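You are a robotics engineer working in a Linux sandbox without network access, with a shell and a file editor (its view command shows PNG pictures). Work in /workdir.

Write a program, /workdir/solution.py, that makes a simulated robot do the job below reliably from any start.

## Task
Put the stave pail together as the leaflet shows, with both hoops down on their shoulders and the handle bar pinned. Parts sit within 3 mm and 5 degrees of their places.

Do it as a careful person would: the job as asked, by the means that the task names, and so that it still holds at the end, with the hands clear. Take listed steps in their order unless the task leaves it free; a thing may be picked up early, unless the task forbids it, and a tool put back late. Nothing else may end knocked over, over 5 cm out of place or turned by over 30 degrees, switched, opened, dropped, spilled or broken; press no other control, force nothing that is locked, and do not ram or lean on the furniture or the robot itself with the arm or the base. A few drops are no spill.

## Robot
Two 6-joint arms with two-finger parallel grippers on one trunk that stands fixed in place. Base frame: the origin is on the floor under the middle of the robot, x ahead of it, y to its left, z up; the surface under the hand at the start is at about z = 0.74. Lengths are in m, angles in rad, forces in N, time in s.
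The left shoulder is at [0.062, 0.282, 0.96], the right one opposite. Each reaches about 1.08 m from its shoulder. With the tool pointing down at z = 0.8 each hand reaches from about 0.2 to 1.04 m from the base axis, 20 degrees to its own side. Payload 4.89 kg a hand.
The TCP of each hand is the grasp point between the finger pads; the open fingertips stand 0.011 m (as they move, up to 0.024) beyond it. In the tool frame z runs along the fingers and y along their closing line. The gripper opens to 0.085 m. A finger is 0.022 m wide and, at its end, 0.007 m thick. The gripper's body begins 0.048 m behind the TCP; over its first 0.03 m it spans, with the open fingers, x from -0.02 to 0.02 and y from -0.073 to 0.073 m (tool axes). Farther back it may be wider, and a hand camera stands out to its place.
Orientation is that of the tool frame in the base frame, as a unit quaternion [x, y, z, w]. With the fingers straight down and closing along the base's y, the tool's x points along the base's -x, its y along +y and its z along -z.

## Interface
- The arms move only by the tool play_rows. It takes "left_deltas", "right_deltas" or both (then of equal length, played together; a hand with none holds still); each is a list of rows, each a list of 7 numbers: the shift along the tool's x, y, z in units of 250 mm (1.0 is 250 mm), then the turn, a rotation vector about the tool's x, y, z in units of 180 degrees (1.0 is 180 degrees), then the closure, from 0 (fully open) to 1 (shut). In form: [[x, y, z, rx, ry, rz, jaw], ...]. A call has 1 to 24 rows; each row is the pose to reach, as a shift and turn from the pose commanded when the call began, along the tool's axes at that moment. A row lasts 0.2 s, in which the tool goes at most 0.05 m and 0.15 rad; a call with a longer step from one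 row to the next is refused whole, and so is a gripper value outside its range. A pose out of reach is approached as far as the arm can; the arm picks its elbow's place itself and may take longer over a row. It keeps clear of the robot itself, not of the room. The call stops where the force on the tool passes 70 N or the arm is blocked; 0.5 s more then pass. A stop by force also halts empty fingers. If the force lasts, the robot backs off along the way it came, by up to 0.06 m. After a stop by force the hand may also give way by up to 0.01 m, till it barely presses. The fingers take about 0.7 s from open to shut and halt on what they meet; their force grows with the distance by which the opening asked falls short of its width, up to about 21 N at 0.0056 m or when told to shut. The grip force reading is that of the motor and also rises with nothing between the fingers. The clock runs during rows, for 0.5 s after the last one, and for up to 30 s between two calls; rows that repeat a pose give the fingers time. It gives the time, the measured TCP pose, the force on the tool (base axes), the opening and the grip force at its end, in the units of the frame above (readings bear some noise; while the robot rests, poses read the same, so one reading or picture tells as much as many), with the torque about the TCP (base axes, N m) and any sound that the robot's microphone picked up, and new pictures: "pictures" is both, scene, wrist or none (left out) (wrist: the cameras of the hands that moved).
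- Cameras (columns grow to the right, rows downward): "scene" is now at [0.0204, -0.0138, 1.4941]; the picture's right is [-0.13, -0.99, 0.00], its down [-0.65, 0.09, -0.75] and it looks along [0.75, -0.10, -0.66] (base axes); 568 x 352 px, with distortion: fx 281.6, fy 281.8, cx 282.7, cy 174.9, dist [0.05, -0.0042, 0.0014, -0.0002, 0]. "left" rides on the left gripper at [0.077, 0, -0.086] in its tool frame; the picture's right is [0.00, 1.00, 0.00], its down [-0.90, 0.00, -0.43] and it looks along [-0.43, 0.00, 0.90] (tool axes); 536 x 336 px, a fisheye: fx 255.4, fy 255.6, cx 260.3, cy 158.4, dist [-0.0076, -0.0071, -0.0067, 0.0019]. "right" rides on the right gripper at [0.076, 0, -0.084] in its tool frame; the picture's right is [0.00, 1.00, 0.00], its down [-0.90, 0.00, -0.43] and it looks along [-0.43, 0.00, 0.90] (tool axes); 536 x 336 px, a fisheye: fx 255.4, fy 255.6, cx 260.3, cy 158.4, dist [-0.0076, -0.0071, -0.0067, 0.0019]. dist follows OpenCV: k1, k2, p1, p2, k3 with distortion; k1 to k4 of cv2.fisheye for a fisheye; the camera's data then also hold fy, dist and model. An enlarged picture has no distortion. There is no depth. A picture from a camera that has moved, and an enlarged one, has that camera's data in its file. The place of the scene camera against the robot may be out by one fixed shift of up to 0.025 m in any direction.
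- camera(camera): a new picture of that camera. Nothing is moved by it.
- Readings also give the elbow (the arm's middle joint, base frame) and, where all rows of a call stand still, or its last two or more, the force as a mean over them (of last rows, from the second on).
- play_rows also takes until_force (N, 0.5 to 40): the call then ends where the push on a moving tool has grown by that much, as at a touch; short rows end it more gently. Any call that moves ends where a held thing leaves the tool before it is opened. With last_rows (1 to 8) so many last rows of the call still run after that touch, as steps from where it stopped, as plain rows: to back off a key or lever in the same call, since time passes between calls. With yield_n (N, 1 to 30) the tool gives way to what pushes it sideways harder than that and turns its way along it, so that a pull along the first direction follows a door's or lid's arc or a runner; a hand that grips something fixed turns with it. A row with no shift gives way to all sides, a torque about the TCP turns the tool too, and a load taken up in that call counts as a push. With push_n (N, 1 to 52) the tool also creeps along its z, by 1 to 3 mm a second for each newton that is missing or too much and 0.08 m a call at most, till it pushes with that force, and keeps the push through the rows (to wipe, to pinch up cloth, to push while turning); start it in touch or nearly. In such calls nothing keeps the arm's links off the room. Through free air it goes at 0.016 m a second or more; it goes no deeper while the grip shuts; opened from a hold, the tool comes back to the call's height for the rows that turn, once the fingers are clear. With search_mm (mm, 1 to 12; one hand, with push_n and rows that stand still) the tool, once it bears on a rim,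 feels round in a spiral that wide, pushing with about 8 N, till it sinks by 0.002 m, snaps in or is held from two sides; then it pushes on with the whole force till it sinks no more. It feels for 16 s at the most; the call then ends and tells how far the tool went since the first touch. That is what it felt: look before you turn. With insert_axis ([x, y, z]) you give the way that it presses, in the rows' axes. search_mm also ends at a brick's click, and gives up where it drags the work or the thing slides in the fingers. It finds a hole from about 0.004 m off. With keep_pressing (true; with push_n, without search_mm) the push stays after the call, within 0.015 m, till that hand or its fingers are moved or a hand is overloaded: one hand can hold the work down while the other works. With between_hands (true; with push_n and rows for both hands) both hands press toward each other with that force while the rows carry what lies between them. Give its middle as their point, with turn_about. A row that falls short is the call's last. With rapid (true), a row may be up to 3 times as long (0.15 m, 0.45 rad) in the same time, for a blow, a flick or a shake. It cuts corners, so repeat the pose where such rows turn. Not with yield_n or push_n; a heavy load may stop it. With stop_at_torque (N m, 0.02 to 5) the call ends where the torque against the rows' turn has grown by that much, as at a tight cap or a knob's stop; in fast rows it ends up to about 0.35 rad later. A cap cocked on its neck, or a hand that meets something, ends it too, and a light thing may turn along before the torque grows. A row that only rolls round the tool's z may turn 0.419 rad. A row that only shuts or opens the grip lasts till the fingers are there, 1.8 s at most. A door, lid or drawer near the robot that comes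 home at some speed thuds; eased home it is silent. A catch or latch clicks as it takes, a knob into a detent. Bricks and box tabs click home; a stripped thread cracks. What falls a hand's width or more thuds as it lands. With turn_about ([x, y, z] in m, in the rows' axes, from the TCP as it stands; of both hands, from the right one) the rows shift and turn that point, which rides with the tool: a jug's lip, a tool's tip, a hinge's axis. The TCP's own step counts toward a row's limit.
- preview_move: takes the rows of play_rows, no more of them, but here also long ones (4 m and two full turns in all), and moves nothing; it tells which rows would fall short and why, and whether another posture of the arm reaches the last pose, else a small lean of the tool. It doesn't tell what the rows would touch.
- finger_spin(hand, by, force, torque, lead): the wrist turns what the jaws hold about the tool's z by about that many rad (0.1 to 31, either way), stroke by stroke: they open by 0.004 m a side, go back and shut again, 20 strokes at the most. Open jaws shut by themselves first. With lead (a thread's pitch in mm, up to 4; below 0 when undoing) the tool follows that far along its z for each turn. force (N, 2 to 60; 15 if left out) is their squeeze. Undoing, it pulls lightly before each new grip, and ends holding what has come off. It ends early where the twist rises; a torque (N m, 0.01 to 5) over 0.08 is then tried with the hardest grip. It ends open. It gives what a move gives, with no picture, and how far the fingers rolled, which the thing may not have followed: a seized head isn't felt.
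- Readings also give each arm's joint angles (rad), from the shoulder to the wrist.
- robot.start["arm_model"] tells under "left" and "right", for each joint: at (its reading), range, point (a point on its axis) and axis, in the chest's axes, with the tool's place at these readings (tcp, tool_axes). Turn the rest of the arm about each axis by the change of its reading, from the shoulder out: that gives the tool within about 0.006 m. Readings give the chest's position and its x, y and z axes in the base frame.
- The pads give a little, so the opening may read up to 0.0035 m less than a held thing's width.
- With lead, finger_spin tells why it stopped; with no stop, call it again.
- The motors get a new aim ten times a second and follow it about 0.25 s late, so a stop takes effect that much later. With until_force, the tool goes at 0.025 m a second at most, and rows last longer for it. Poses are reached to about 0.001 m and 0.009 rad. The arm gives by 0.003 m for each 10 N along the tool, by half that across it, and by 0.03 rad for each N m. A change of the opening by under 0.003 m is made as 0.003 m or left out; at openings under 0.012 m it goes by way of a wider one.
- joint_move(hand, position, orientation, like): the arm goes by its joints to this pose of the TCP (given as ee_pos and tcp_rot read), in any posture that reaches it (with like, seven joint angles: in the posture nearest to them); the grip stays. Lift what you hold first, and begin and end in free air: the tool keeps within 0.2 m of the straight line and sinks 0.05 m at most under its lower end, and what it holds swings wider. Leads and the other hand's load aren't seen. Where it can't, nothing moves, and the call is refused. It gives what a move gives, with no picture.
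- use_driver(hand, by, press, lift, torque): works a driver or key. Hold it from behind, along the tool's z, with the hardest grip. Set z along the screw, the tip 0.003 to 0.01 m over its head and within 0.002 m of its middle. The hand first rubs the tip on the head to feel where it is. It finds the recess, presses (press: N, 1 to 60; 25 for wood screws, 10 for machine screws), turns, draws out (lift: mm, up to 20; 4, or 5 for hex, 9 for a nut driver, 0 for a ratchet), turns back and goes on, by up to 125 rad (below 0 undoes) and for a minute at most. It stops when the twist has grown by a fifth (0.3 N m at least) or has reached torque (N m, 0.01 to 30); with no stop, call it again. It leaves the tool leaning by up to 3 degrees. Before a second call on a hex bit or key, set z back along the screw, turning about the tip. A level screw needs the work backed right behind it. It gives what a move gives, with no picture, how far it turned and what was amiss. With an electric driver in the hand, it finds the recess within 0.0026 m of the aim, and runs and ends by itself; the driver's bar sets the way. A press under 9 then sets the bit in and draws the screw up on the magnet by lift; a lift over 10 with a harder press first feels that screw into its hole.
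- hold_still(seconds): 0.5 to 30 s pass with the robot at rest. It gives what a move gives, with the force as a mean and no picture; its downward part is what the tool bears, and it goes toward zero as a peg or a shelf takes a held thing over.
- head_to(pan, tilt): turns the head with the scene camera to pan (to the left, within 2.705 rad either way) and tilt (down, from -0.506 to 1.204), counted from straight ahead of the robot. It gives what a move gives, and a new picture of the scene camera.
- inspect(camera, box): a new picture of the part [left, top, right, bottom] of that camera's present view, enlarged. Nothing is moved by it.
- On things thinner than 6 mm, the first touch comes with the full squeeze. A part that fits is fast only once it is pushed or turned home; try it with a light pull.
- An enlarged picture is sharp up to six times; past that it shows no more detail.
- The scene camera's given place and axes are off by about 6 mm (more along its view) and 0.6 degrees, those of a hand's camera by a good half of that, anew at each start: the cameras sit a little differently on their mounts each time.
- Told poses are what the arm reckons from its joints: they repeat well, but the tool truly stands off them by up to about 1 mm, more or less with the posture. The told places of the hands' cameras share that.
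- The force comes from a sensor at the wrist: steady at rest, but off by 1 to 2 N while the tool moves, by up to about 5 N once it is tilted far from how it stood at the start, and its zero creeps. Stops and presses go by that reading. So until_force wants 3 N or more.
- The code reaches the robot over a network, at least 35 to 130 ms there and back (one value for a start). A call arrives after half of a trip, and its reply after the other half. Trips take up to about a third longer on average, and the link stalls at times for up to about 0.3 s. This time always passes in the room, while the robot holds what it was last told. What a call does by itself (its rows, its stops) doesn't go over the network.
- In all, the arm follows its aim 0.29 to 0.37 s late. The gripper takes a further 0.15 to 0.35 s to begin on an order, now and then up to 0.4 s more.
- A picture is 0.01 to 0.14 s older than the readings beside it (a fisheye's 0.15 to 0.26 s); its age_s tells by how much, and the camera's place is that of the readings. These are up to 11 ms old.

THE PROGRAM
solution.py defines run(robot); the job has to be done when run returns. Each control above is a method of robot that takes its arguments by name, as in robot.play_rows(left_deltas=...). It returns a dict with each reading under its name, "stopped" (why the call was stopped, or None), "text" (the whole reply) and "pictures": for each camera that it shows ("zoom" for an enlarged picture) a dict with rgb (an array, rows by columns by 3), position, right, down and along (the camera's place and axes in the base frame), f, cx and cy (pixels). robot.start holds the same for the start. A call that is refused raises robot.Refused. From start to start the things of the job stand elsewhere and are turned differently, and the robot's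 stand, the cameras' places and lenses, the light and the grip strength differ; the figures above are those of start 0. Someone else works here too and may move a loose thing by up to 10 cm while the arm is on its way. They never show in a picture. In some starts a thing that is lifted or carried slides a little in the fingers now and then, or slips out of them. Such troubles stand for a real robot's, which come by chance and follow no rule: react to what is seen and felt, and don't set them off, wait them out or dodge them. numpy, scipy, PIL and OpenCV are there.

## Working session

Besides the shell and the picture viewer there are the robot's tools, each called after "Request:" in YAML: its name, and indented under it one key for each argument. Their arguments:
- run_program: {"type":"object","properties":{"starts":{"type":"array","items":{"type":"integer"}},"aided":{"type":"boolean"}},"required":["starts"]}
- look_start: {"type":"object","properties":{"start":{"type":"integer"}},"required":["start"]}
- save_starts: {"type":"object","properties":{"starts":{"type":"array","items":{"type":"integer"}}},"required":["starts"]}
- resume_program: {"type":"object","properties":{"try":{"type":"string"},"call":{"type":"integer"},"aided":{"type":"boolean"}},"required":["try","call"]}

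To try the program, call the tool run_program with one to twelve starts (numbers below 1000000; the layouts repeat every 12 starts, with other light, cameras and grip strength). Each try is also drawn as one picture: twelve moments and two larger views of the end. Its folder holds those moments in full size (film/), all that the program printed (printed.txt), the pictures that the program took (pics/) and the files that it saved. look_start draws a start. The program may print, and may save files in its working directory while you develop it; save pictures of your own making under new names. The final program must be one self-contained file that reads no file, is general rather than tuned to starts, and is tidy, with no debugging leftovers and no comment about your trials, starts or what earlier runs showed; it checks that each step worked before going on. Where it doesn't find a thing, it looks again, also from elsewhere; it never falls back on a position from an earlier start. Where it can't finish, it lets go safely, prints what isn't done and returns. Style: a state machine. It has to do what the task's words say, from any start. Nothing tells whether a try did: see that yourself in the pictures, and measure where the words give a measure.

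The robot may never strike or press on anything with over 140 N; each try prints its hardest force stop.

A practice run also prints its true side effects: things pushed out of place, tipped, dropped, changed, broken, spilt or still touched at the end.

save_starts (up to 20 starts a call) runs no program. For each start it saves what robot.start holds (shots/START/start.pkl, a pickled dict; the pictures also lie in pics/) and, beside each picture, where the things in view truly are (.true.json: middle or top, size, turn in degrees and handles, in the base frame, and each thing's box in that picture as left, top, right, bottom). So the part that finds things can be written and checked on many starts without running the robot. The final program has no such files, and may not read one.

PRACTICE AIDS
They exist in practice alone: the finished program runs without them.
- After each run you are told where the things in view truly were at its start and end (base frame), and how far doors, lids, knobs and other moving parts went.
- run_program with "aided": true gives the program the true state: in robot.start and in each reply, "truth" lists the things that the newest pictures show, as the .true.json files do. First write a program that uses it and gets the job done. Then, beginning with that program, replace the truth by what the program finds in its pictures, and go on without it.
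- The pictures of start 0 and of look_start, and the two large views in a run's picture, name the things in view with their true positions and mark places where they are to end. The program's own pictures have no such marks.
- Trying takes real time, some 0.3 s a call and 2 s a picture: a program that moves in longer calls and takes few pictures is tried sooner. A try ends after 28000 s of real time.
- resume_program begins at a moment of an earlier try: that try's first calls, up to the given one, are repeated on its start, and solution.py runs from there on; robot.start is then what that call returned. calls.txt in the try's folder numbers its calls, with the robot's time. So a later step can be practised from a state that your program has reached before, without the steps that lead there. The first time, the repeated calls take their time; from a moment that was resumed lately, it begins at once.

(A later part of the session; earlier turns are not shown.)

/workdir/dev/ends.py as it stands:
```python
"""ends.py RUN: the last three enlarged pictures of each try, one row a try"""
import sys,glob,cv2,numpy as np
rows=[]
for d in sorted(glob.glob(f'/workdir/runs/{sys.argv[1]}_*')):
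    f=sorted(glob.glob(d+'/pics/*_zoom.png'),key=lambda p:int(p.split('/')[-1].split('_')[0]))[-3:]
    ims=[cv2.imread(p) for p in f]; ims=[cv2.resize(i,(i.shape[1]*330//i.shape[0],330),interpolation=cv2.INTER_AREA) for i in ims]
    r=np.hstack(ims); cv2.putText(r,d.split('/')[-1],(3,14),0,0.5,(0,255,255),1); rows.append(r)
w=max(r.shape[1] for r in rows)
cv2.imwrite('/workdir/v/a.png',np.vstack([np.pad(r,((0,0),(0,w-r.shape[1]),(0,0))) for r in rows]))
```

Request:
run_program:
  starts: [76,77,78,79,80,81]

```text
start 76: the program ran to its end; ended at 1006 s after 633 calls; force stops 0; side effects: none; picture: runs/043_start76/film.png
truly, at the start (base frame, m): pail bottom middle [0.752, -0.015, 0.754], turned -99.0 degrees; short stave middle [0.886, 0.071, 0.8], turned 12.0 degrees; short stave middle [0.898, -0.009, 0.8], turned -165.0 degrees; short stave middle [0.923, -0.306, 0.8], turned -24.0 degrees; long stave middle [0.738, -0.265, 0.755], turned 177.0 degrees; short stave middle [0.901, -0.156, 0.8], turned 131.0 degrees; short stave middle [0.795, -0.42, 0.8], turned -52.0 degrees; short stave middle [0.66, 0.108, 0.8], turned 4.0 degrees; short stave middle [0.918, -0.105, 0.8], turned 1.0 degrees; short stave middle [0.752, 0.321, 0.8], turned -87.0 degrees; long stave middle [0.804, 0.348, 0.75], turned 15.0 degrees; short stave middle [0.82, 0.175, 0.809], turned 173.0 degrees; short stave middle [0.979, 0.252, 0.8], turned -46.0 degrees; wide hoop middle [0.613, 0.263, 0.752], turned -49.0 degrees; narrow hoop middle [0.641, -0.29, 0.747], turned -90.0 degrees; handle bar middle [0.573, -0.003, 0.747], turned -73.0 degrees
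truly, at the end (base frame, m): pail bottom middle [0.752, -0.015, 0.754], turned -99.0 degrees; short stave middle [0.682, -0.005, 0.814], turned -99.0 degrees; short stave middle [0.726, 0.052, 0.814], turned -158.0 degrees; short stave middle [0.779, -0.083, 0.814], turned 22.0 degrees; long stave middle [0.742, -0.087, 0.843], turned -8.0 degrees; short stave middle [0.685, -0.042, 0.814], turned -68.0 degrees; short stave middle [0.823, -0.026, 0.814], turned 82.0 degrees; short stave middle [0.808, -0.06, 0.814], turned 51.0 degrees; short stave middle [0.697, 0.029, 0.814], turned -129.0 degrees; short stave middle [0.819, 0.011, 0.814], turned 111.0 degrees; long stave middle [0.763, 0.056, 0.843], turned 172.0 degrees; short stave middle [0.797, 0.041, 0.814], turned 142.0 degrees; short stave middle [0.708, -0.072, 0.814], turned -39.0 degrees; wide hoop middle [0.753, -0.016, 0.808], turned -43.0 degrees; narrow hoop middle [0.753, -0.015, 0.849], turned -26.0 degrees; handle bar middle [0.752, -0.022, 0.909], turned -98.0 degrees
Once more: the pin has shifted in the hand
The pail is together.

start 77: the program ran to its end; ended at 729 s after 529 calls; force stops 0; side effects: none; picture: runs/043_start77/film.png
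truly, at the start (base frame, m): pail bottom middle [0.707, 0.025, 0.754], turned -5.0 degrees; short stave middle [0.741, -0.097, 0.8], turned 3.0 degrees; short stave middle [0.602, -0.382, 0.8], turned 178.0 degrees; short stave middle [0.837, -0.163, 0.8], turned -108.0 degrees; long stave middle [0.58, -0.095, 0.747], turned 55.0 degrees; short stave middle [0.722, -0.154, 0.809], turned 115.0 degrees; short stave middle [0.848, -0.256, 0.8], turned -167.0 degrees; short stave middle [0.563, -0.017, 0.8], turned -124.0 degrees; short stave middle [0.803, 0.201, 0.8], turned -26.0 degrees; short stave middle [0.917, 0.31, 0.8], turned -141.0 degrees; long stave middle [0.582, 0.274, 0.748], turned 153.0 degrees; short stave middle [0.805, 0.28, 0.8], turned 162.0 degrees; short stave middle [0.623, 0.444, 0.8], turned 77.0 degrees; wide hoop middle [0.477, 0.329, 0.752], turned -81.0 degrees; narrow hoop middle [0.512, -0.233, 0.747], turned -86.0 degrees; handle bar middle [0.485, 0.06, 0.747], turned -90.0 degrees
truly, at the end (base frame, m): pail bottom middle [0.707, 0.025, 0.754], turned -5.0 degrees; short stave middle [0.737, -0.04, 0.814], turned 26.0 degrees; short stave middle [0.677, 0.09, 0.814], turned -155.0 degrees; short stave middle [0.636, 0.03, 0.814], turned -95.0 degrees; long stave middle [0.701, -0.048, 0.843], turned -5.0 degrees; short stave middle [0.772, 0.055, 0.814], turned 116.0 degrees; short stave middle [0.648, 0.066, 0.814], turned -125.0 degrees; short stave middle [0.666, -0.034, 0.814], turned -35.0 degrees; short stave middle [0.779, 0.019, 0.814], turned 86.0 degrees; short stave middle [0.643, -0.006, 0.814], turned -65.0 degrees; long stave middle [0.713, 0.096, 0.843], turned 175.0 degrees; short stave middle [0.748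, 0.084, 0.814], turned 146.0 degrees; short stave middle [0.767, -0.015, 0.814], turned 56.0 degrees; wide hoop middle [0.708, 0.024, 0.808], turned -129.0 degrees; narrow hoop middle [0.708, 0.024, 0.85], turned -89.0 degrees; handle bar middle [0.707, 0.019, 0.909], turned -95.0 degrees
The pail is together.

start 78: the program ran to its end; ended at 2452 s after 1533 calls; force stops 0; side effects: none; picture: runs/043_start78/film.png
truly, at the start (base frame, m): pail bottom middle [0.661, 0.043, 0.754], turned 12.0 degrees; short stave middle [0.708, -0.373, 0.8], turned -156.0 degrees; short stave middle [0.885, -0.063, 0.8], turned -127.0 degrees; short stave middle [0.824, -0.367, 0.8], turned 101.0 degrees; long stave middle [0.616, -0.343, 0.753], turned 175.0 degrees; short stave middle [0.761, -0.049, 0.759], turned 11.0 degrees; short stave middle [0.701, -0.091, 0.8], turned 5.0 degrees; short stave middle [0.857, 0.052, 0.8], turned -157.0 degrees; short stave middle [0.783, 0.056, 0.756], turned 174.0 degrees; short stave middle [0.877, 0.294, 0.8], turned 86.0 degrees; long stave middle [0.797, 0.141, 0.757], turned 105.0 degrees; short stave middle [0.819, 0.441, 0.8], turned 80.0 degrees; short stave middle [0.812, 0.032, 0.747], turned -11.0 degrees; wide hoop middle [0.586, 0.341, 0.752], turned 30.0 degrees; narrow hoop middle [0.571, -0.214, 0.747], turned -176.0 degrees; handle bar middle [0.51, 0.078, 0.747], turned 100.0 degrees
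truly, at the end (base frame, m): pail bottom middle [0.661, 0.043, 0.754], turned 12.0 degrees; short stave middle [0.608, -0.005, 0.814], turned -48.0 degrees; short stave middle [0.591, 0.028, 0.814], turned -78.0 degrees; short stave middle [0.593, 0.065, 0.814], turned -108.0 degrees; long stave middle [0.646, 0.113, 0.843], turned -168.0 degrees; short stave middle [0.613, 0.096, 0.814], turned -138.0 degrees; short stave middle [0.709, -0.011, 0.814], turned 42.0 degrees; short stave middle [0.683, 0.111, 0.814], turned 162.0 degrees; short stave middle [0.731, 0.058, 0.814], turned 102.0 degrees; short stave middle [0.714, 0.091, 0.814], turned 133.0 degrees; long stave middle [0.676, -0.028, 0.843], turned 12.0 degrees; short stave middle [0.729, 0.02, 0.814], turned 72.0 degrees; short stave middle [0.639, -0.025, 0.814], turned -18.0 degrees; wide hoop middle [0.662, 0.043, 0.808], turned -19.0 degrees; narrow hoop middle [0.663, 0.043, 0.85], turned -165.0 degrees; handle bar middle [0.663, 0.037, 0.909], turned -78.0 degrees
pick: the fingers did not close on the long stave
hand_over: stopped in row 5 (right hand): the held thing left the tool; the commanded pose is now the measured one
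Once more: the stave is not down in the groove
carry: stopped in row 5 (right hand): the held thing left the tool; the commanded pose is now the measured one
carry: stopped in row 5 (right hand): the held thing left the tool; the commanded pose is now the measured one
Once more: the short stave has shifted in the hand
Once more: the short stave has shifted in the hand
pick: the narrow hoop is not seen in the hand
Once more: the handle bar has shifted in the hand
Once more: the pin has shifted in the hand
The pail is together.

start 79: the program ran to its end; ended at 1387 s after 842 calls; force stops 0; side effects: none; picture: runs/043_start79/film.png
truly, at the start (base frame, m): pail bottom middle [0.813, 0.014, 0.754], turned -41.0 degrees; short stave middle [0.812, -0.254, 0.809], turned 94.0 degrees; short stave middle [0.978, -0.249, 0.8], turned 76.0 degrees; short stave middle [1.045, -0.251, 0.8], turned -103.0 degrees; long stave middle [0.873, -0.411, 0.746], turned 113.0 degrees; short stave middle [0.649, -0.113, 0.8], turned 58.0 degrees; short stave middle [0.822, -0.371, 0.8], turned 43.0 degrees; short stave middle [0.99, 0.3, 0.8], turned 10.0 degrees; short stave middle [0.91, 0.195, 0.8], turned 50.0 degrees; short stave middle [0.794, 0.19, 0.809], turned -32.0 degrees; long stave middle [0.872, 0.268, 0.756], turned 178.0 degrees; short stave middle [0.803, 0.304, 0.809], turned 154.0 degrees; short stave middle [0.764, 0.44, 0.8], turned 2.0 degrees; wide hoop middle [0.599, 0.307, 0.752], turned 138.0 degrees; narrow hoop middle [0.65, -0.307, 0.747], turned 96.0 degrees; handle bar middle [0.569, 0.04, 0.747], turned 75.0 degrees
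truly, at the end (base frame, m): pail bottom middle [0.785, 0.014, 0.754], turned -41.0 degrees; short stave middle [0.856, -0.001, 0.814], turned 79.0 degrees; short stave middle [0.717, -0.009, 0.814], turned -72.0 degrees; short stave middle [0.715, 0.028, 0.814], turned -102.0 degrees; long stave middle [0.801, 0.085, 0.843], turned 167.0 degrees; short stave middle [0.808, -0.054, 0.814], turned 17.0 degrees; short stave middle [0.839, -0.034, 0.814], turned 49.0 degrees; short stave middle [0.738, -0.04, 0.814], turned -41.0 degrees; short stave middle [0.834, 0.067, 0.814], turned 138.0 degrees; short stave middle [0.763, 0.082, 0.814], turned -162.0 degrees; long stave middle [0.771, -0.057, 0.843], turned -12.0 degrees; short stave middle [0.732, 0.062, 0.814], turned -132.0 degrees; short stave middle [0.854, 0.036, 0.814], turned 108.0 degrees; wide hoop middle [0.787, 0.014, 0.808], turned 127.0 degrees; narrow hoop middle [0.787, 0.014, 0.849], turned 143.0 degrees; handle bar middle [0.785, 0.009, 0.909], turned -102.0 degrees
pick: stopped in row 6 (left hand): the held thing left the tool; the commanded pose is now the measured one
Once more: the long stave has shifted in the hand
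Not done. Not fitted: none. Askew: handle bar.

start 80: the program ran to its end; ended at 812 s after 574 calls; force stops 0; side effects: none; picture: runs/043_start80/film.png
truly, at the start (base frame, m): pail bottom middle [0.674, 0.075, 0.754], turned -87.0 degrees; short stave middle [0.78, -0.002, 0.748], turned 5.0 degrees; short stave middle [0.85, 0.005, 0.8], turned -142.0 degrees; short stave middle [0.768, -0.117, 0.809], turned 27.0 degrees; long stave middle [0.89, -0.144, 0.829], turned 15.0 degrees; short stave middle [0.927, -0.23, 0.8], turned -105.0 degrees; short stave middle [0.652, -0.084, 0.8], turned -107.0 degrees; short stave middle [0.87, 0.18, 0.8], turned -74.0 degrees; short stave middle [0.814, 0.092, 0.8], turned -11.0 degrees; short stave middle [0.887, 0.309, 0.8], turned -83.0 degrees; long stave middle [0.775, 0.509, 0.746], turned 114.0 degrees; short stave middle [0.844, 0.462, 0.8], turned 49.0 degrees; short stave middle [0.636, 0.23, 0.8], turned 150.0 degrees; wide hoop middle [0.59, 0.41, 0.752], turned -145.0 degrees; narrow hoop middle [0.586, -0.306, 0.747], turned -30.0 degrees; handle bar middle [0.538, 0.171, 0.747], turned 84.0 degrees
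truly, at the end (base frame, m): pail bottom middle [0.674, 0.075, 0.754], turned -87.0 degrees; short stave middle [0.602, 0.071, 0.814], turned -86.0 degrees; short stave middle [0.634, 0.136, 0.814], turned -146.0 degrees; short stave middle [0.713, 0.015, 0.814], turned 33.0 degrees; long stave middle [0.678, 0.004, 0.843], turned 3.0 degrees; short stave middle [0.614, 0.036, 0.814], turned -57.0 degrees; short stave middle [0.61, 0.107, 0.814], turned -117.0 degrees; short stave middle [0.642, 0.011, 0.814], turned -27.0 degrees; short stave middle [0.734, 0.115, 0.814], turned 123.0 degrees; short stave middle [0.746, 0.08, 0.814], turned 94.0 degrees; long stave middle [0.67, 0.148, 0.843], turned -177.0 degrees; short stave middle [0.737, 0.042, 0.814], turned 63.0 degrees; short stave middle [0.707, 0.14, 0.814], turned 154.0 degrees; wide hoop middle [0.674, 0.076, 0.808], turned 100.0 degrees; narrow hoop middle [0.674, 0.076, 0.85], turned -41.0 degrees; handle bar middle [0.674, 0.07, 0.909], turned -87.0 degrees
pick: the narrow hoop is not where it should be
The pail is together.

start 81: the program ran to its end; ended at 1160 s after 759 calls; force stops 0; side effects: none; picture: runs/043_start81/film.png
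truly, at the start (base frame, m): pail bottom middle [0.76, 0.07, 0.754], turned -90.0 degrees; short stave middle [0.923, -0.296, 0.8], turned 152.0 degrees; short stave middle [0.889, -0.352, 0.8], turned -81.0 degrees; short stave middle [0.663, -0.088, 0.8], turned 12.0 degrees; long stave middle [0.913, -0.172, 0.757], turned -102.0 degrees; short stave middle [0.679, -0.153, 0.8], turned 136.0 degrees; short stave middle [0.921, 0.007, 0.8], turned 5.0 degrees; short stave middle [0.87, 0.374, 0.809], turned 60.0 degrees; short stave middle [0.972, 0.453, 0.8], turned 48.0 degrees; short stave middle [0.863, 0.191, 0.8], turned 34.0 degrees; long stave middle [0.97, 0.383, 0.754], turned -35.0 degrees; short stave middle [0.936, 0.081, 0.8], turned -94.0 degrees; short stave middle [0.911, 0.135, 0.8], turned 23.0 degrees; wide hoop middle [0.658, 0.413, 0.752], turned -160.0 degrees; narrow hoop middle [0.647, -0.294, 0.747], turned -84.0 degrees; handle bar middle [0.598, 0.12, 0.747], turned 88.0 degrees
truly, at the end (base frame, m): pail bottom middle [0.76, 0.07, 0.754], turned -90.0 degrees; short stave middle [0.724, 0.132, 0.814], turned -150.0 degrees; short stave middle [0.698, 0.105, 0.814], turned -120.0 degrees; short stave middle [0.797, 0.007, 0.814], turned 30.0 degrees; long stave middle [0.759, 0.142, 0.843], turned -180.0 degrees; short stave middle [0.822, 0.034, 0.814], turned 61.0 degrees; short stave middle [0.699, 0.032, 0.814], turned -60.0 degrees; short stave middle [0.796, 0.132, 0.814], turned 151.0 degrees; short stave middle [0.725, 0.007, 0.814], turned -30.0 degrees; short stave middle [0.832, 0.07, 0.814], turned 91.0 degrees; long stave middle [0.761, -0.003, 0.843], turned 0.0 degrees; short stave middle [0.688, 0.068, 0.814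], turned -89.0 degrees; short stave middle [0.822, 0.106, 0.814], turned 120.0 degrees; wide hoop middle [0.76, 0.07, 0.808], turned 128.0 degrees; narrow hoop middle [0.76, 0.07, 0.85], turned -100.0 degrees; handle bar middle [0.76, 0.064, 0.909], turned -89.0 degrees
Once more: the short stave has shifted in the hand
carry: the short stave can't be fitted as it is held
Once more: the short stave has shifted in the hand
pick: stopped in row 3 (left hand): the held thing left the tool; the commanded pose is now the measured one
carry: stopped in row 5 (left hand): the held thing left the tool; the commanded pose is now the measured one
The pail is together.
```

```bash
cd /workdir && python dev/ends.py 043 && python -c "
import cv2; i=cv2.imread('v/a.png'); cv2.imwrite('v/a.png',cv2.resize(i,None,fx=0.75,fy=0.75,interpolation=cv2.INTER_AREA))"
```

```text
(no output)
```

View /workdir/v/a.png

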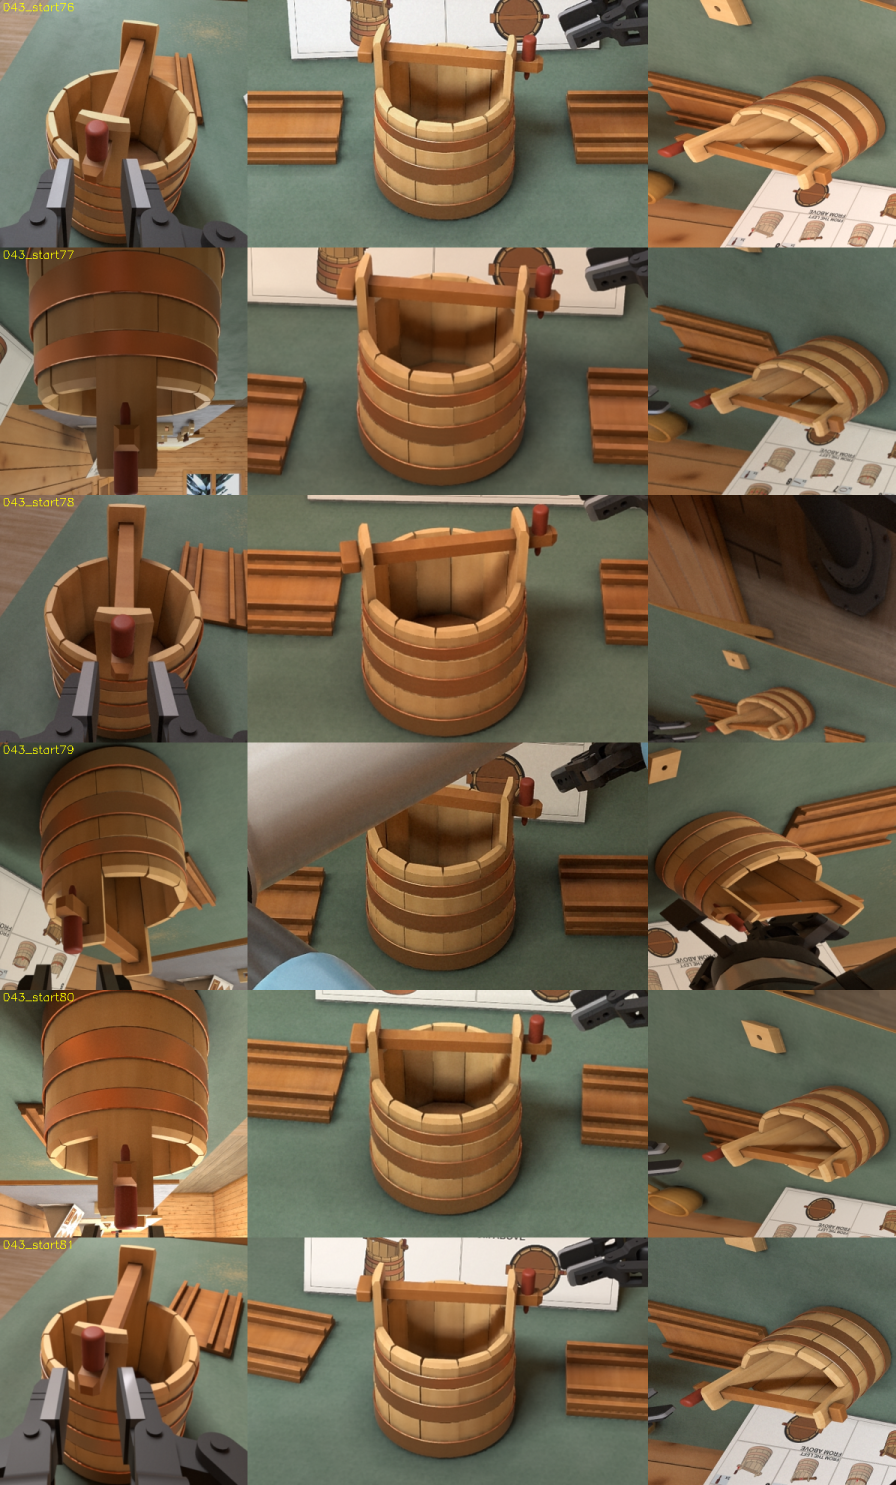

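```bash
cd /workdir; ls runs/043_start79/pics/*zoom.png | sed 's/.*\///; s/_.*//' | sort -n | tail -45 | tr '\n' ' '
```

```text
801 802 807 808 809 812 813 814 821 822 823 826 827 828 831 832 833 840 841 842 847 848 849 851 852 853 859 860 861 865 866 871 872 875 876 877 880 881 882 886 887 888 891 892 893 
```

```bash
cd /workdir && wc -l src/* && cat src/h_job.py
```

```text
      0 src/__pycache__
    170 src/a_geom.py
     97 src/b_camera.py
    324 src/c_shapes.py
    276 src/d_fit.py
    341 src/e_motion.py
    524 src/f_grasp.py
    428 src/g_find.py
    749 src/h_job.py
   2909 totalwc: src/__pycache__: Is a directory
```

```bash
cd /workdir && tail -30 runs/043_start79/printed.txt; tail -12 runs/043_start79/calls.txt; cmp solution.py dev/built_043.py && echo same
```

```text
pick: stopped in row 6 (left hand): the held thing left the tool; the commanded pose is now the measured one
Once more: the long stave has shifted in the hand
Not done. Not fitted: none. Askew: handle bar.
831 1371.1 s play_rows
832 1374.3 s play_rows
833 1374.4 s inspect
834 1374.5 s inspect
835 1374.7 s inspect
836 1376.8 s play_rows
837 1378.4 s play_rows
838 1378.6 s inspect
839 1378.7 s inspect
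840 1378.8 s inspect
841 1381.5 s play_rows
842 1386.5 s play_rows
same
```

```bash
cd /workdir && cat src/h_job.py | sed -n 1,400p
```

```text
from g_find import *  # dev

# --------------------------------------------------------------------- pail

LONG_SLOTS, FAR_SLOTS, NEAR_SLOTS = (0, 6), (7, 8, 9, 10, 11), (1, 2, 3, 4, 5)
STEPS = [("long", LONG_SLOTS), ("short", FAR_SLOTS), ("short", NEAR_SLOTS),
         ("wide", ("wide",)), ("narrow", ("narrow",)), ("bar", ("bar",)), ("pin", ("pin",))]
NAMES = {"bottom": "bottom", "short": "short stave", "long": "long stave", "wide": "wide hoop", "narrow": "narrow hoop",
         "bar": "handle bar", "pin": "pin"}
BAR_Y = STAVE_RADII[2] + 0.8 * MM + BAR_NECK


class Pail:
    """The bottom and the parts put on it so far. The bottom's y points to the left long stave."""

    def __init__(self, bottom):
        bottom.T = pose(bottom.T[:3, 3], rot(wrap(yaw_of(bottom.T), FACET) * EZ))
        self.bottom = bottom
        self.parts = {}

    def take_stock(self, world):
        """Count as fitted just those things that are at a place in the pail."""
        self.parts = {}
        for kind, slots in STEPS[:-1]:
            for slot, thing in itertools.product(slots, world.of_kind(kind)):
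                off = thing.middle - apply(self.place(slot), thing.shape.middle)
                near = np.linalg.norm(off * [1, 1, 0.1 if kind in HOOPS else 1]) < 8 * MM
                if near and (kind not in STAVE_LENGTH or gap(thing.T, self.place(slot))[1] < 0.2):
                    self.parts[slot] = thing
        for pin in world.of_kind("pin") if "bar" in self.parts else []:
            if gap(pin.T, self.place("pin"))[0] < 5 * MM:
                self.parts["pin"] = pin

    def imagined(self, world, shift, last):
        """The world without its loose parts, and with the pail moved by the shift and built up to the last kind."""
        steps = STEPS[:1 + max(k for k, (kind, _) in enumerate(STEPS) if kind == last)]
        built = [Thing(kind, shifted(self.place(slot), shift))
                 for kind, slots in steps for slot in slots if slot != "pin"]
        return world.changed(world.of_kind(*NAMES), built + [self.bottom.at(shifted(self.bottom.T, shift))])

    @property
    def between_steps(self):
        return len(self.parts) in itertools.accumulate(len(slots) for _, slots in STEPS)

    @property
    def members(self):
        return [self.bottom, *self.parts.values()]

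    @property
    def points(self):
        return np.vstack([t.skin[::60] for t in self.members])

    def landmarks(self, kind):
        """What a hand's camera should take in to line up a part of this kind."""
        if kind in STAVE_LENGTH:
            return self.bottom.skin[::200]
        if kind == "pin":
            return apply(self.parts["bar"].T, cuboid((0.03, BAR_END), (-0.02, 0.02), (0,)))
        tops = layers((polygon(STAVE_RADII[2], FACETS), STAVE_TOP), (polygon(STAVE_RADII[2], 2, math.pi / 2), 0.19))
        return apply(self.bottom.T, tops)

    def next_step(self):
        for kind, slots in STEPS:
            free = [slot for slot in slots if slot not in self.parts]
            if free:
                return kind, free
        return None, []

    def place(self, slot):
        """Where the part for a slot is to end."""
        T = self.bottom.T
        if slot in HOOPS:
            return T @ pose(HOOP_Z[slot] * EZ)
        if slot == "bar":
            return T @ pose([0, BAR_Y, FLOOR + EYE_Z], rot(-math.pi / 2 * EZ))
        if slot == "pin":
            return pose(apply(self.parts["bar"].T, BAR_HOLE * EX) + (BAR_SIDE / 2 - PIN_SHAFT) * EZ, T[:3, :3])
        return T @ turned(slot * FACET * EZ) @ pose([0, APOTHEM + 0.4 * MM, FLOOR])

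    @property
    def staves(self):
        return {slot: part for slot, part in self.parts.items() if part.kind in STAVE_LENGTH}

    @property
    def hoops(self):
        return {slot: part for slot, part in self.parts.items() if part.kind in HOOPS}

    def stray(self, slot):
        """How far a part is from its place: at its middle, or about half of that at a stave's top or a hoop's rim."""
        part, place = self.parts[slot], self.place(slot)
        middle = part.middle - apply(place, part.shape.middle)
        if part.kind in HOOPS:
            tilt = abs(wrap(tilt_of(part.T), math.pi))
            return max(abs(middle[2]), 0.55 * (abs(middle[2]) + HOOPS[slot][0] * tilt))
        top = middle + (part.T - place)[:3, 2] * part.shape.middle[2]
        return max(np.linalg.norm(middle), 0.55 * np.linalg.norm(top))

    @property
    def unknowns(self):
        """The pail may have been nudged as a whole, and the bar may have slid in it."""
        bar = [part for part in self.members if part.kind == "bar"]
        return [Unknown(group, NUDGED) for group in ([part for part in self.members if part not in bar], bar) if group]

    def bar_pose(self):
        """The bar's place, in line with the holes as they now stand."""
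        T = self.place("bar")
        left, right = (apply(self.parts[slot].T, np.array([0, 5 * MM, EYE_Z])) for slot in LONG_SLOTS)
        along = unit(right - left)
        return pose(left + along * (along @ (T[:3, 3] - left)), frame(along, T[:3, 2])[:, [2, 1, 0]] * [1, -1, 1])

    def stave_seats(self, slot, free):
        T = self.place(slot)
        hover = T @ pose(19 * MM * EZ)
        beside = [self.parts.get((slot + side) % FACETS) for side in (1, -1)]
        cost = 3.0 * (all(beside) and len(free) > 1) + 1.0 * (not any(p and p.kind == "long" for p in beside))
        cost += 0.7 * (not any(beside))
        starts = [(hover @ pose([0, 0.025, 0.006]), 0.4), (hover @ pose(0.115 * EZ), 0.8)]
        if not any(beside):
            starts.append((hover @ pose(0.012 * EZ), 0.0))
        for side, part in zip((1, -1), beside):
            if any(beside) and not part:
                starts.append((self.place(slot + 0.5 * side) @ pose(0.027 * EZ), 0.0))
        return [Seat(slot, [start, hover, T], cost + extra) for start, extra in starts]

    def seats(self, kind, free):
        if kind in STAVE_LENGTH:
            return [seat for slot in free for seat in self.stave_seats(slot, free)]
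        T = self.place(kind)
        if kind == "bar":
            travel = BAR_END - BAR_Y + STAVE_RADII[2]
            ends = [T, T @ turned(math.pi * EX)]
            return [Seat(kind, [end @ pose(-(travel + back) * EX) for back in (0.015, 0.004)] + [end]) for end in ends]
        ends = [T @ turned(k * math.pi / 12 * EZ) for k in range(24)]
        if kind == "pin":
            return [Seat(kind, [shifted(end, (PIN_SHAFT + up) * EZ) for up in (0.02, 0.004)] + [end]) for end in ends]
        height = HOOPS[kind][1]
        heights = [FLOOR + STAVE_LENGTH["long"] + 0.012, STAVE_TOP + 0.004, STAVE_TOP + 0.0035 + PINCH[kind] - height]
        ends += [end @ pose(height * EZ, rot(math.pi * EX)) for end in ends]
        return [Seat(kind, [shifted(end, (z - HOOP_Z[kind]) * EZ) for z in heights]) for end in ends]


# ------------------------------------------------------------- state machine

IN_HAND = (0.004, 0.0005, 0.004, 0.02, 0.08, 0.02)
LYING = (0.004, 0.004, 0.001, 0.01, 0.01, 0.08)
NUDGED = (0.004, 0.004, 1e-6, 1e-6, 1e-6, 0.03)
LEANING = (0.001, 0.0005, 0.0003, 0.04, 0.012, 0.02)
RESTING = (0.001, 0.001, 0.001, 0.004, 0.004, 0.001)
ASTRAY, ASKEW = 2.0 * MM, 3.0 * MM
RETRIES, SETBACKS, MENDINGS, CLEARINGS, MOST_STATES = 5, 8, 8, 20, 700

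# From where a hand's camera surveys the table: ahead of its middle, to the hand's side of it, yaw and tilt.
LOOKOUTS = [(-0.30, 0.40, 0, 0), (-0.30, 0.10, 0, 0), (-0.12, 0.02, 0, 0), (-0.08, 0.24, 0, 0.1),
            (-0.08, 0.45, 0, 0.1), (0.06, 0.38, 0, 0.1), (0.04, 0.16, 0, 0.15), (-0.02, 0.10, 1.3, 0),
            (-0.22, 0.10, 1.3, 0), (0.0, 0.30, 2.6, 0), (-0.20, 0.42, -1.5, 0), (0.04, 0.42, -1.5, 0),
            (0.0, 0.18, -1.5, 0)]
TALLEST = 0.26


class Job:
    """Each state is a method that does one step and gives the next state."""

    def __init__(self, robot):
        self.rig, self.world, self.pail = Rig(robot), World(), None
        self.arm = self.rig.arms[0]
        self.plan = self.slot = self.way = self.helper = self.after_parking = None
        self.retries = self.setbacks = self.mendings = self.clearings = self.progress = 0

    def run(self):
        state = self.survey
        for _ in range(MOST_STATES):
            try:
                state = state()
            except (Trouble, ValueError, cv2.error, self.rig.robot.Refused) as trouble:
                state = self.setback(state, trouble)
            if not state:
                return
        self.abandon()

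    def setback(self, state, trouble):
        print(f"{state.__name__}: {trouble}")
        self.setbacks += 1
        return self.recover if self.setbacks < SETBACKS + 4 else self.abandon

    def retry(self, reason):
        """Back the load out the way it came, to line it up anew."""
        self.retries += 1
        if self.retries > RETRIES:
            raise Trouble(reason)
        print(f"Once more: {reason}")
        arm, other = self.arm, self.rig.other(self.arm)
        if arm.trail:
            self.rig.withdraw(arm, *arm.trail[::-1])
        if other.load:
            self.release(other)
            self.make_room(arm)
        return self.carry

    # ---- moving

    def space(self, arm):
        return Space(self.world, [arm.load], self.rig.other(arm))

    def travel(self, arm, goal):
        if max(gap(arm.T, goal)) > 0.002:
            arm.trail = []
            self.rig.run(arm, Route(self.space(arm), arm, goal).rows())
        arm.trail = []

    def make_room(self, arm):
        other = self.rig.other(arm)
        self.travel(other, home_pose(other))

    def go_home(self):
        for arm in sorted(self.rig.arms, key=lambda arm: -arm.T[2, 3]):
            self.travel(arm, home_pose(arm))

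    def stand_off(self, arm, T, direction, distances):
        """The first pose along a direction that is well clear of the things, else the farthest that can be had."""
        space, best = self.space(arm), shifted(T, distances[0] * direction)
        carried = apply(arm.grip, arm.load.shape.sparse) if arm.load else None
        width = arm.width if arm.load else arm.opening
        before = -math.inf
        for distance in distances:
            goal = shifted(T, distance * direction)
            clearance = space.gaps(arm.kin, arm.joints(goal), width, carried)[0][0]
            if not arm.reaches(goal) or clearance < min(before - MM, 5 * MM):
                break
            best, before = goal, clearance
            if clearance > 0.016:
                break
        return best

    def grasp(self, arm, thing, grasp):
        T, opening = thing.T @ grasp.T, arm.opening
        self.rig.slide(arm, backed(T, gap(arm.T, T)[0]), backed(T, 0.022))
        if self.rig.feel(arm, T, force=6):
            raise Trouble(f"the fingers met something on the way to the {NAMES[thing.kind]}")
        self.rig.set_jaws(arm, grasp.width - 8 * MM if grasp.width > 0.025 else 0.0)
        if abs(arm.width - grasp.width) > 3 * MM:
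            self.rig.set_jaws(arm, opening)
            raise Trouble(f"the fingers did not close on the {NAMES[thing.kind]}")
        arm.load, arm.grip, arm.opening = thing, inv(grasp.T), 0.0

    def release(self, arm, play=RELEASE):
        arm.load = None
        self.rig.set_jaws(arm, arm.width + play)
        self.rig.withdraw(arm, self.stand_off(arm, arm.T, -arm.T[:3, 2], (0.04, 0.06, 0.09, 0.12)))

    def take_hold(self, hold):
        """Grip a part where it stands."""
        arm, part = hold.arm, hold.thing
        arm.opening = hold.opening
        T = part.T @ hold.grasp.T
        self.travel(arm, self.stand_off(arm, T, -T[:3, 2], (0.04, 0.08, 0.12)))
        if part in self.pail.members:
            self.measure_pail(self.look(arm, part.skin[::20], self.pail.points))
        else:
            self.measure_loose(arm, part)
        self.grasp(arm, part, hold.grasp)

    def set_upright(self, arm):
        slot = next(slot for slot, part in self.pail.parts.items() if part is arm.load)
        self.rig.feel(arm, arm.holding(self.pail.place(slot)), force=12)

    # ---- looking

    def tour(self, aside):
        """Pictures from above, by each hand in turn. Until they are read, all the room below counts as filled."""
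        world, views = self.world, []
        lid = min(world.table_z + TALLEST, min(arm.T[2, 3] for arm in self.rig.arms) - 0.04)
        world.clutter = layers((lattice(world.table, 0.012), lid))
        for arm in self.rig.arms:
            self.make_room(arm)
            arm.opening = OPEN
            for ahead, out, yaw, tilt in LOOKOUTS:
                x, y = world.table.mean(0) + [ahead + aside, (out + aside) * arm.kin.sign]
                R = rot((yaw + 10 * aside) * arm.kin.sign * EZ) @ rot(-tilt * EY) @ DOWN
                T = pose([x, y, world.table_z + TALLEST + 0.08], R)
                if arm.reaches(T) and self.space(arm).gaps(arm.kin, arm.joints(T), OPEN)[0][0] > 0.015:
                    self.travel(arm, T)
                    views.append(self.rig.picture(arm.side))
        self.go_home()
        return views

    def look(self, arm, points, context=np.zeros((0, 3))):
        """Enlarged views of the points from all cameras; the far ones take in the context too."""
        rig, wide = self.rig, np.vstack([points, context])
        return rig.zoom(arm.side, points) + rig.zoom("scene", wide) + rig.zoom(rig.other(arm).side, wide)

    def measure_loose(self, arm, thing):
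        world = self.world
        views, others = self.look(arm, thing.skin[::20]), [t for t in world.things if t is not thing]
        spread = np.minimum(LYING, freedom(world, thing))
        adjust([Unknown([thing], spread)], views, others, camera="jitter")
        other_way = right_way_round(world, thing, views, others)
        if gap(other_way.T, thing.T)[1] > 1 or freedom(world, other_way) == FLAT != freedom(world, thing):
            thing.T, thing.score = other_way.T, other_way.score
        if thing.score < SEEN:
            raise Trouble(f"the {NAMES[thing.kind]} is not where it should be")
        if thing.kind in ("bar", "pin"):
            fit_lengthwise(thing, views, others, spread)

    def held(self, arm):
        return Unknown([arm.load], IN_HAND, arm.T @ pose(0.01 * EZ))

    def find_load(self, arm, views):
        """Find how the load lies in the hand, even if it has turned or slid there. Tells whether it is seen."""
        load, pads = arm.load, arm.T @ pose(0.01 * EZ)
        guesses = [load.at(load.T)]
        slips = [pose(z * EZ, rot(turn * EY)) for z in (0, 0.008) for turn in degrees(0, 7, 17, 32, 52)]
        slips += [turned(turn * axis) for axis in (EX, EZ) for turn in (0.3, -0.3)]
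        others = [t for t in self.world.things if t is not load]
        if fit(guesses[0], views, others, COARSE[1:], IN_HAND, pads) < SURE + 0.1:
            guesses += [load.at(pads @ slip @ inv(pads) @ load.T) for slip in slips]
            for guess in guesses[1:]:
                fit(guess, views, others, COARSE, IN_HAND, pads)
        best = max(guesses, key=lambda guess: guess.score * guess.visible / (guess.visible + 20))
        if best.score > 0.3:
            load.T = best.T
            if load.kind in ("bar", "pin"):
                fit_lengthwise(load, views, others, IN_HAND, pads)
            arm.grip = inv(arm.T) @ load.T
        return best.score > 0.3

    def measure_load(self, arm, with_pail=False):
        """Find how the load lies in the hand, and where the pail stands against it."""
        load, pail = arm.load, self.pail
        if with_pail:
            views = self.look(arm, np.vstack([load.skin[::20], pail.landmarks(load.kind)]), pail.points)
        else:
            views = self.look(arm, load.skin[::20])
        seen = self.find_load(arm, views)
        if with_pail:
            adjust([Unknown(pail.members, NUDGED)], views, self.world.things, (6, 4, 2.5))
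        adjust([self.held(arm)] + (pail.unknowns if with_pail else []), views, self.world.things, FINE, "jitter")
        arm.grip = inv(arm.T) @ load.T
        if load.visible > 20 and not (seen and load.score > SEEN):
            raise Trouble(f"the {NAMES[load.kind]} is not seen in the hand")
        if with_pail and borne_out(pail.members) < FAINT:
            raise Trouble("the pail is not where it should be")

    def measure_bar(self):
        """Find the held bar, the stave that the other hand braces, and the rest of the pail."""
        arm, stave = self.arm, self.rig.other(self.arm).load
        views = self.look(arm, np.vstack([arm.load.skin[::20], stave.skin[::40]]), self.pail.points)
        if not self.find_load(arm, views):
            raise Trouble("the handle bar is not seen in the hand")
        rest = [t for t in self.pail.members if t is not stave]
        unknowns = [self.held(arm), Unknown([stave], LEANING, stave.T), Unknown(rest, NUDGED)]
        adjust(unknowns, views, self.world.things, FINE, "jitter")
        for hand in self.rig.arms:
            hand.grip = inv(hand.T) @ hand.load.T

    def is_down(self):
        load = self.arm.load
        off = load.middle - apply(self.pail.place(self.slot), load.shape.middle)
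        return off[2] < 2.5 * MM and np.linalg.norm(off) < 5 * MM

    def measure_pail(self, views):
        """Find the pail, and then each of its parts by itself."""
        pail, things = self.pail, self.world.things
        adjust([Unknown(pail.members, NUDGED)], views, things, COARSE[1:], "jitter")
        if borne_out(pail.members) < FAINT:
            raise Trouble("the pail is not where it should be")
        for slot, stave in pail.staves.items():
            tries = []
            for lean in (0, 0.03, 0.06, 0.09, -0.02):
                stave.T = pail.place(slot) @ turned(lean * EX)
                tries.append((fit(stave, views, things, FINE, LEANING, stave.T) - 2 * abs(lean), stave.T))
            stave.T = max(tries, key=lambda pair: pair[0])[1]
        for hoop in pail.hoops.values():
            hoop.T = pail.place(hoop.kind)
            if fit(hoop, views, things, FINE, RESTING) < SURE:
                caught = hoop_on(pail.bottom, hoop.kind, views, [t for t in things if t is not hoop])
                hoop.T = caught.T if caught.score > hoop.score + 0.1 else hoop.T
        if "bar" in pail.parts:
            fit_lengthwise(pail.parts["bar"], views, things, FREE)
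        unknowns = [Unknown([t], LEANING, t.T) for t in pail.staves.values()]
        unknowns += [Unknown([t], RESTING if t.kind in HOOPS else FREE)
                     for t in pail.parts.values() if t.kind not in STAVE_LENGTH]
        adjust(unknowns + [Unknown([pail.bottom], FIXED)], views, things, FINE[1:], "jitter")

    # ---- planning

    def loose(self, *kinds):
        return [t for t in self.world.of_kind(*kinds) if t not in self.pail.members]

    def seats(self):
        kind, free = self.pail.next_step()
        seats = self.pail.seats(kind, free)
        if kind == "bar":
            holds = plan_holds(self.world, self.rig.arms, self.pail.parts[0], brace_grasps())
            seats = [Seat(kind, seat.way, hold.cost, hold) for seat in seats for hold in holds]
        if kind == "pin":
            eye, hole = self.rig.lens("scene").pose[:3, 3], apply(self.pail.place("pin"), PIN_SHAFT * EZ)
            sight = np.vstack([np.linspace(hole + up * EZ, eye, 150) for up in (0.0, 0.03)])
            seats = [Seat(kind, seat.way, sight=sight) for seat in seats]
        return seats
```

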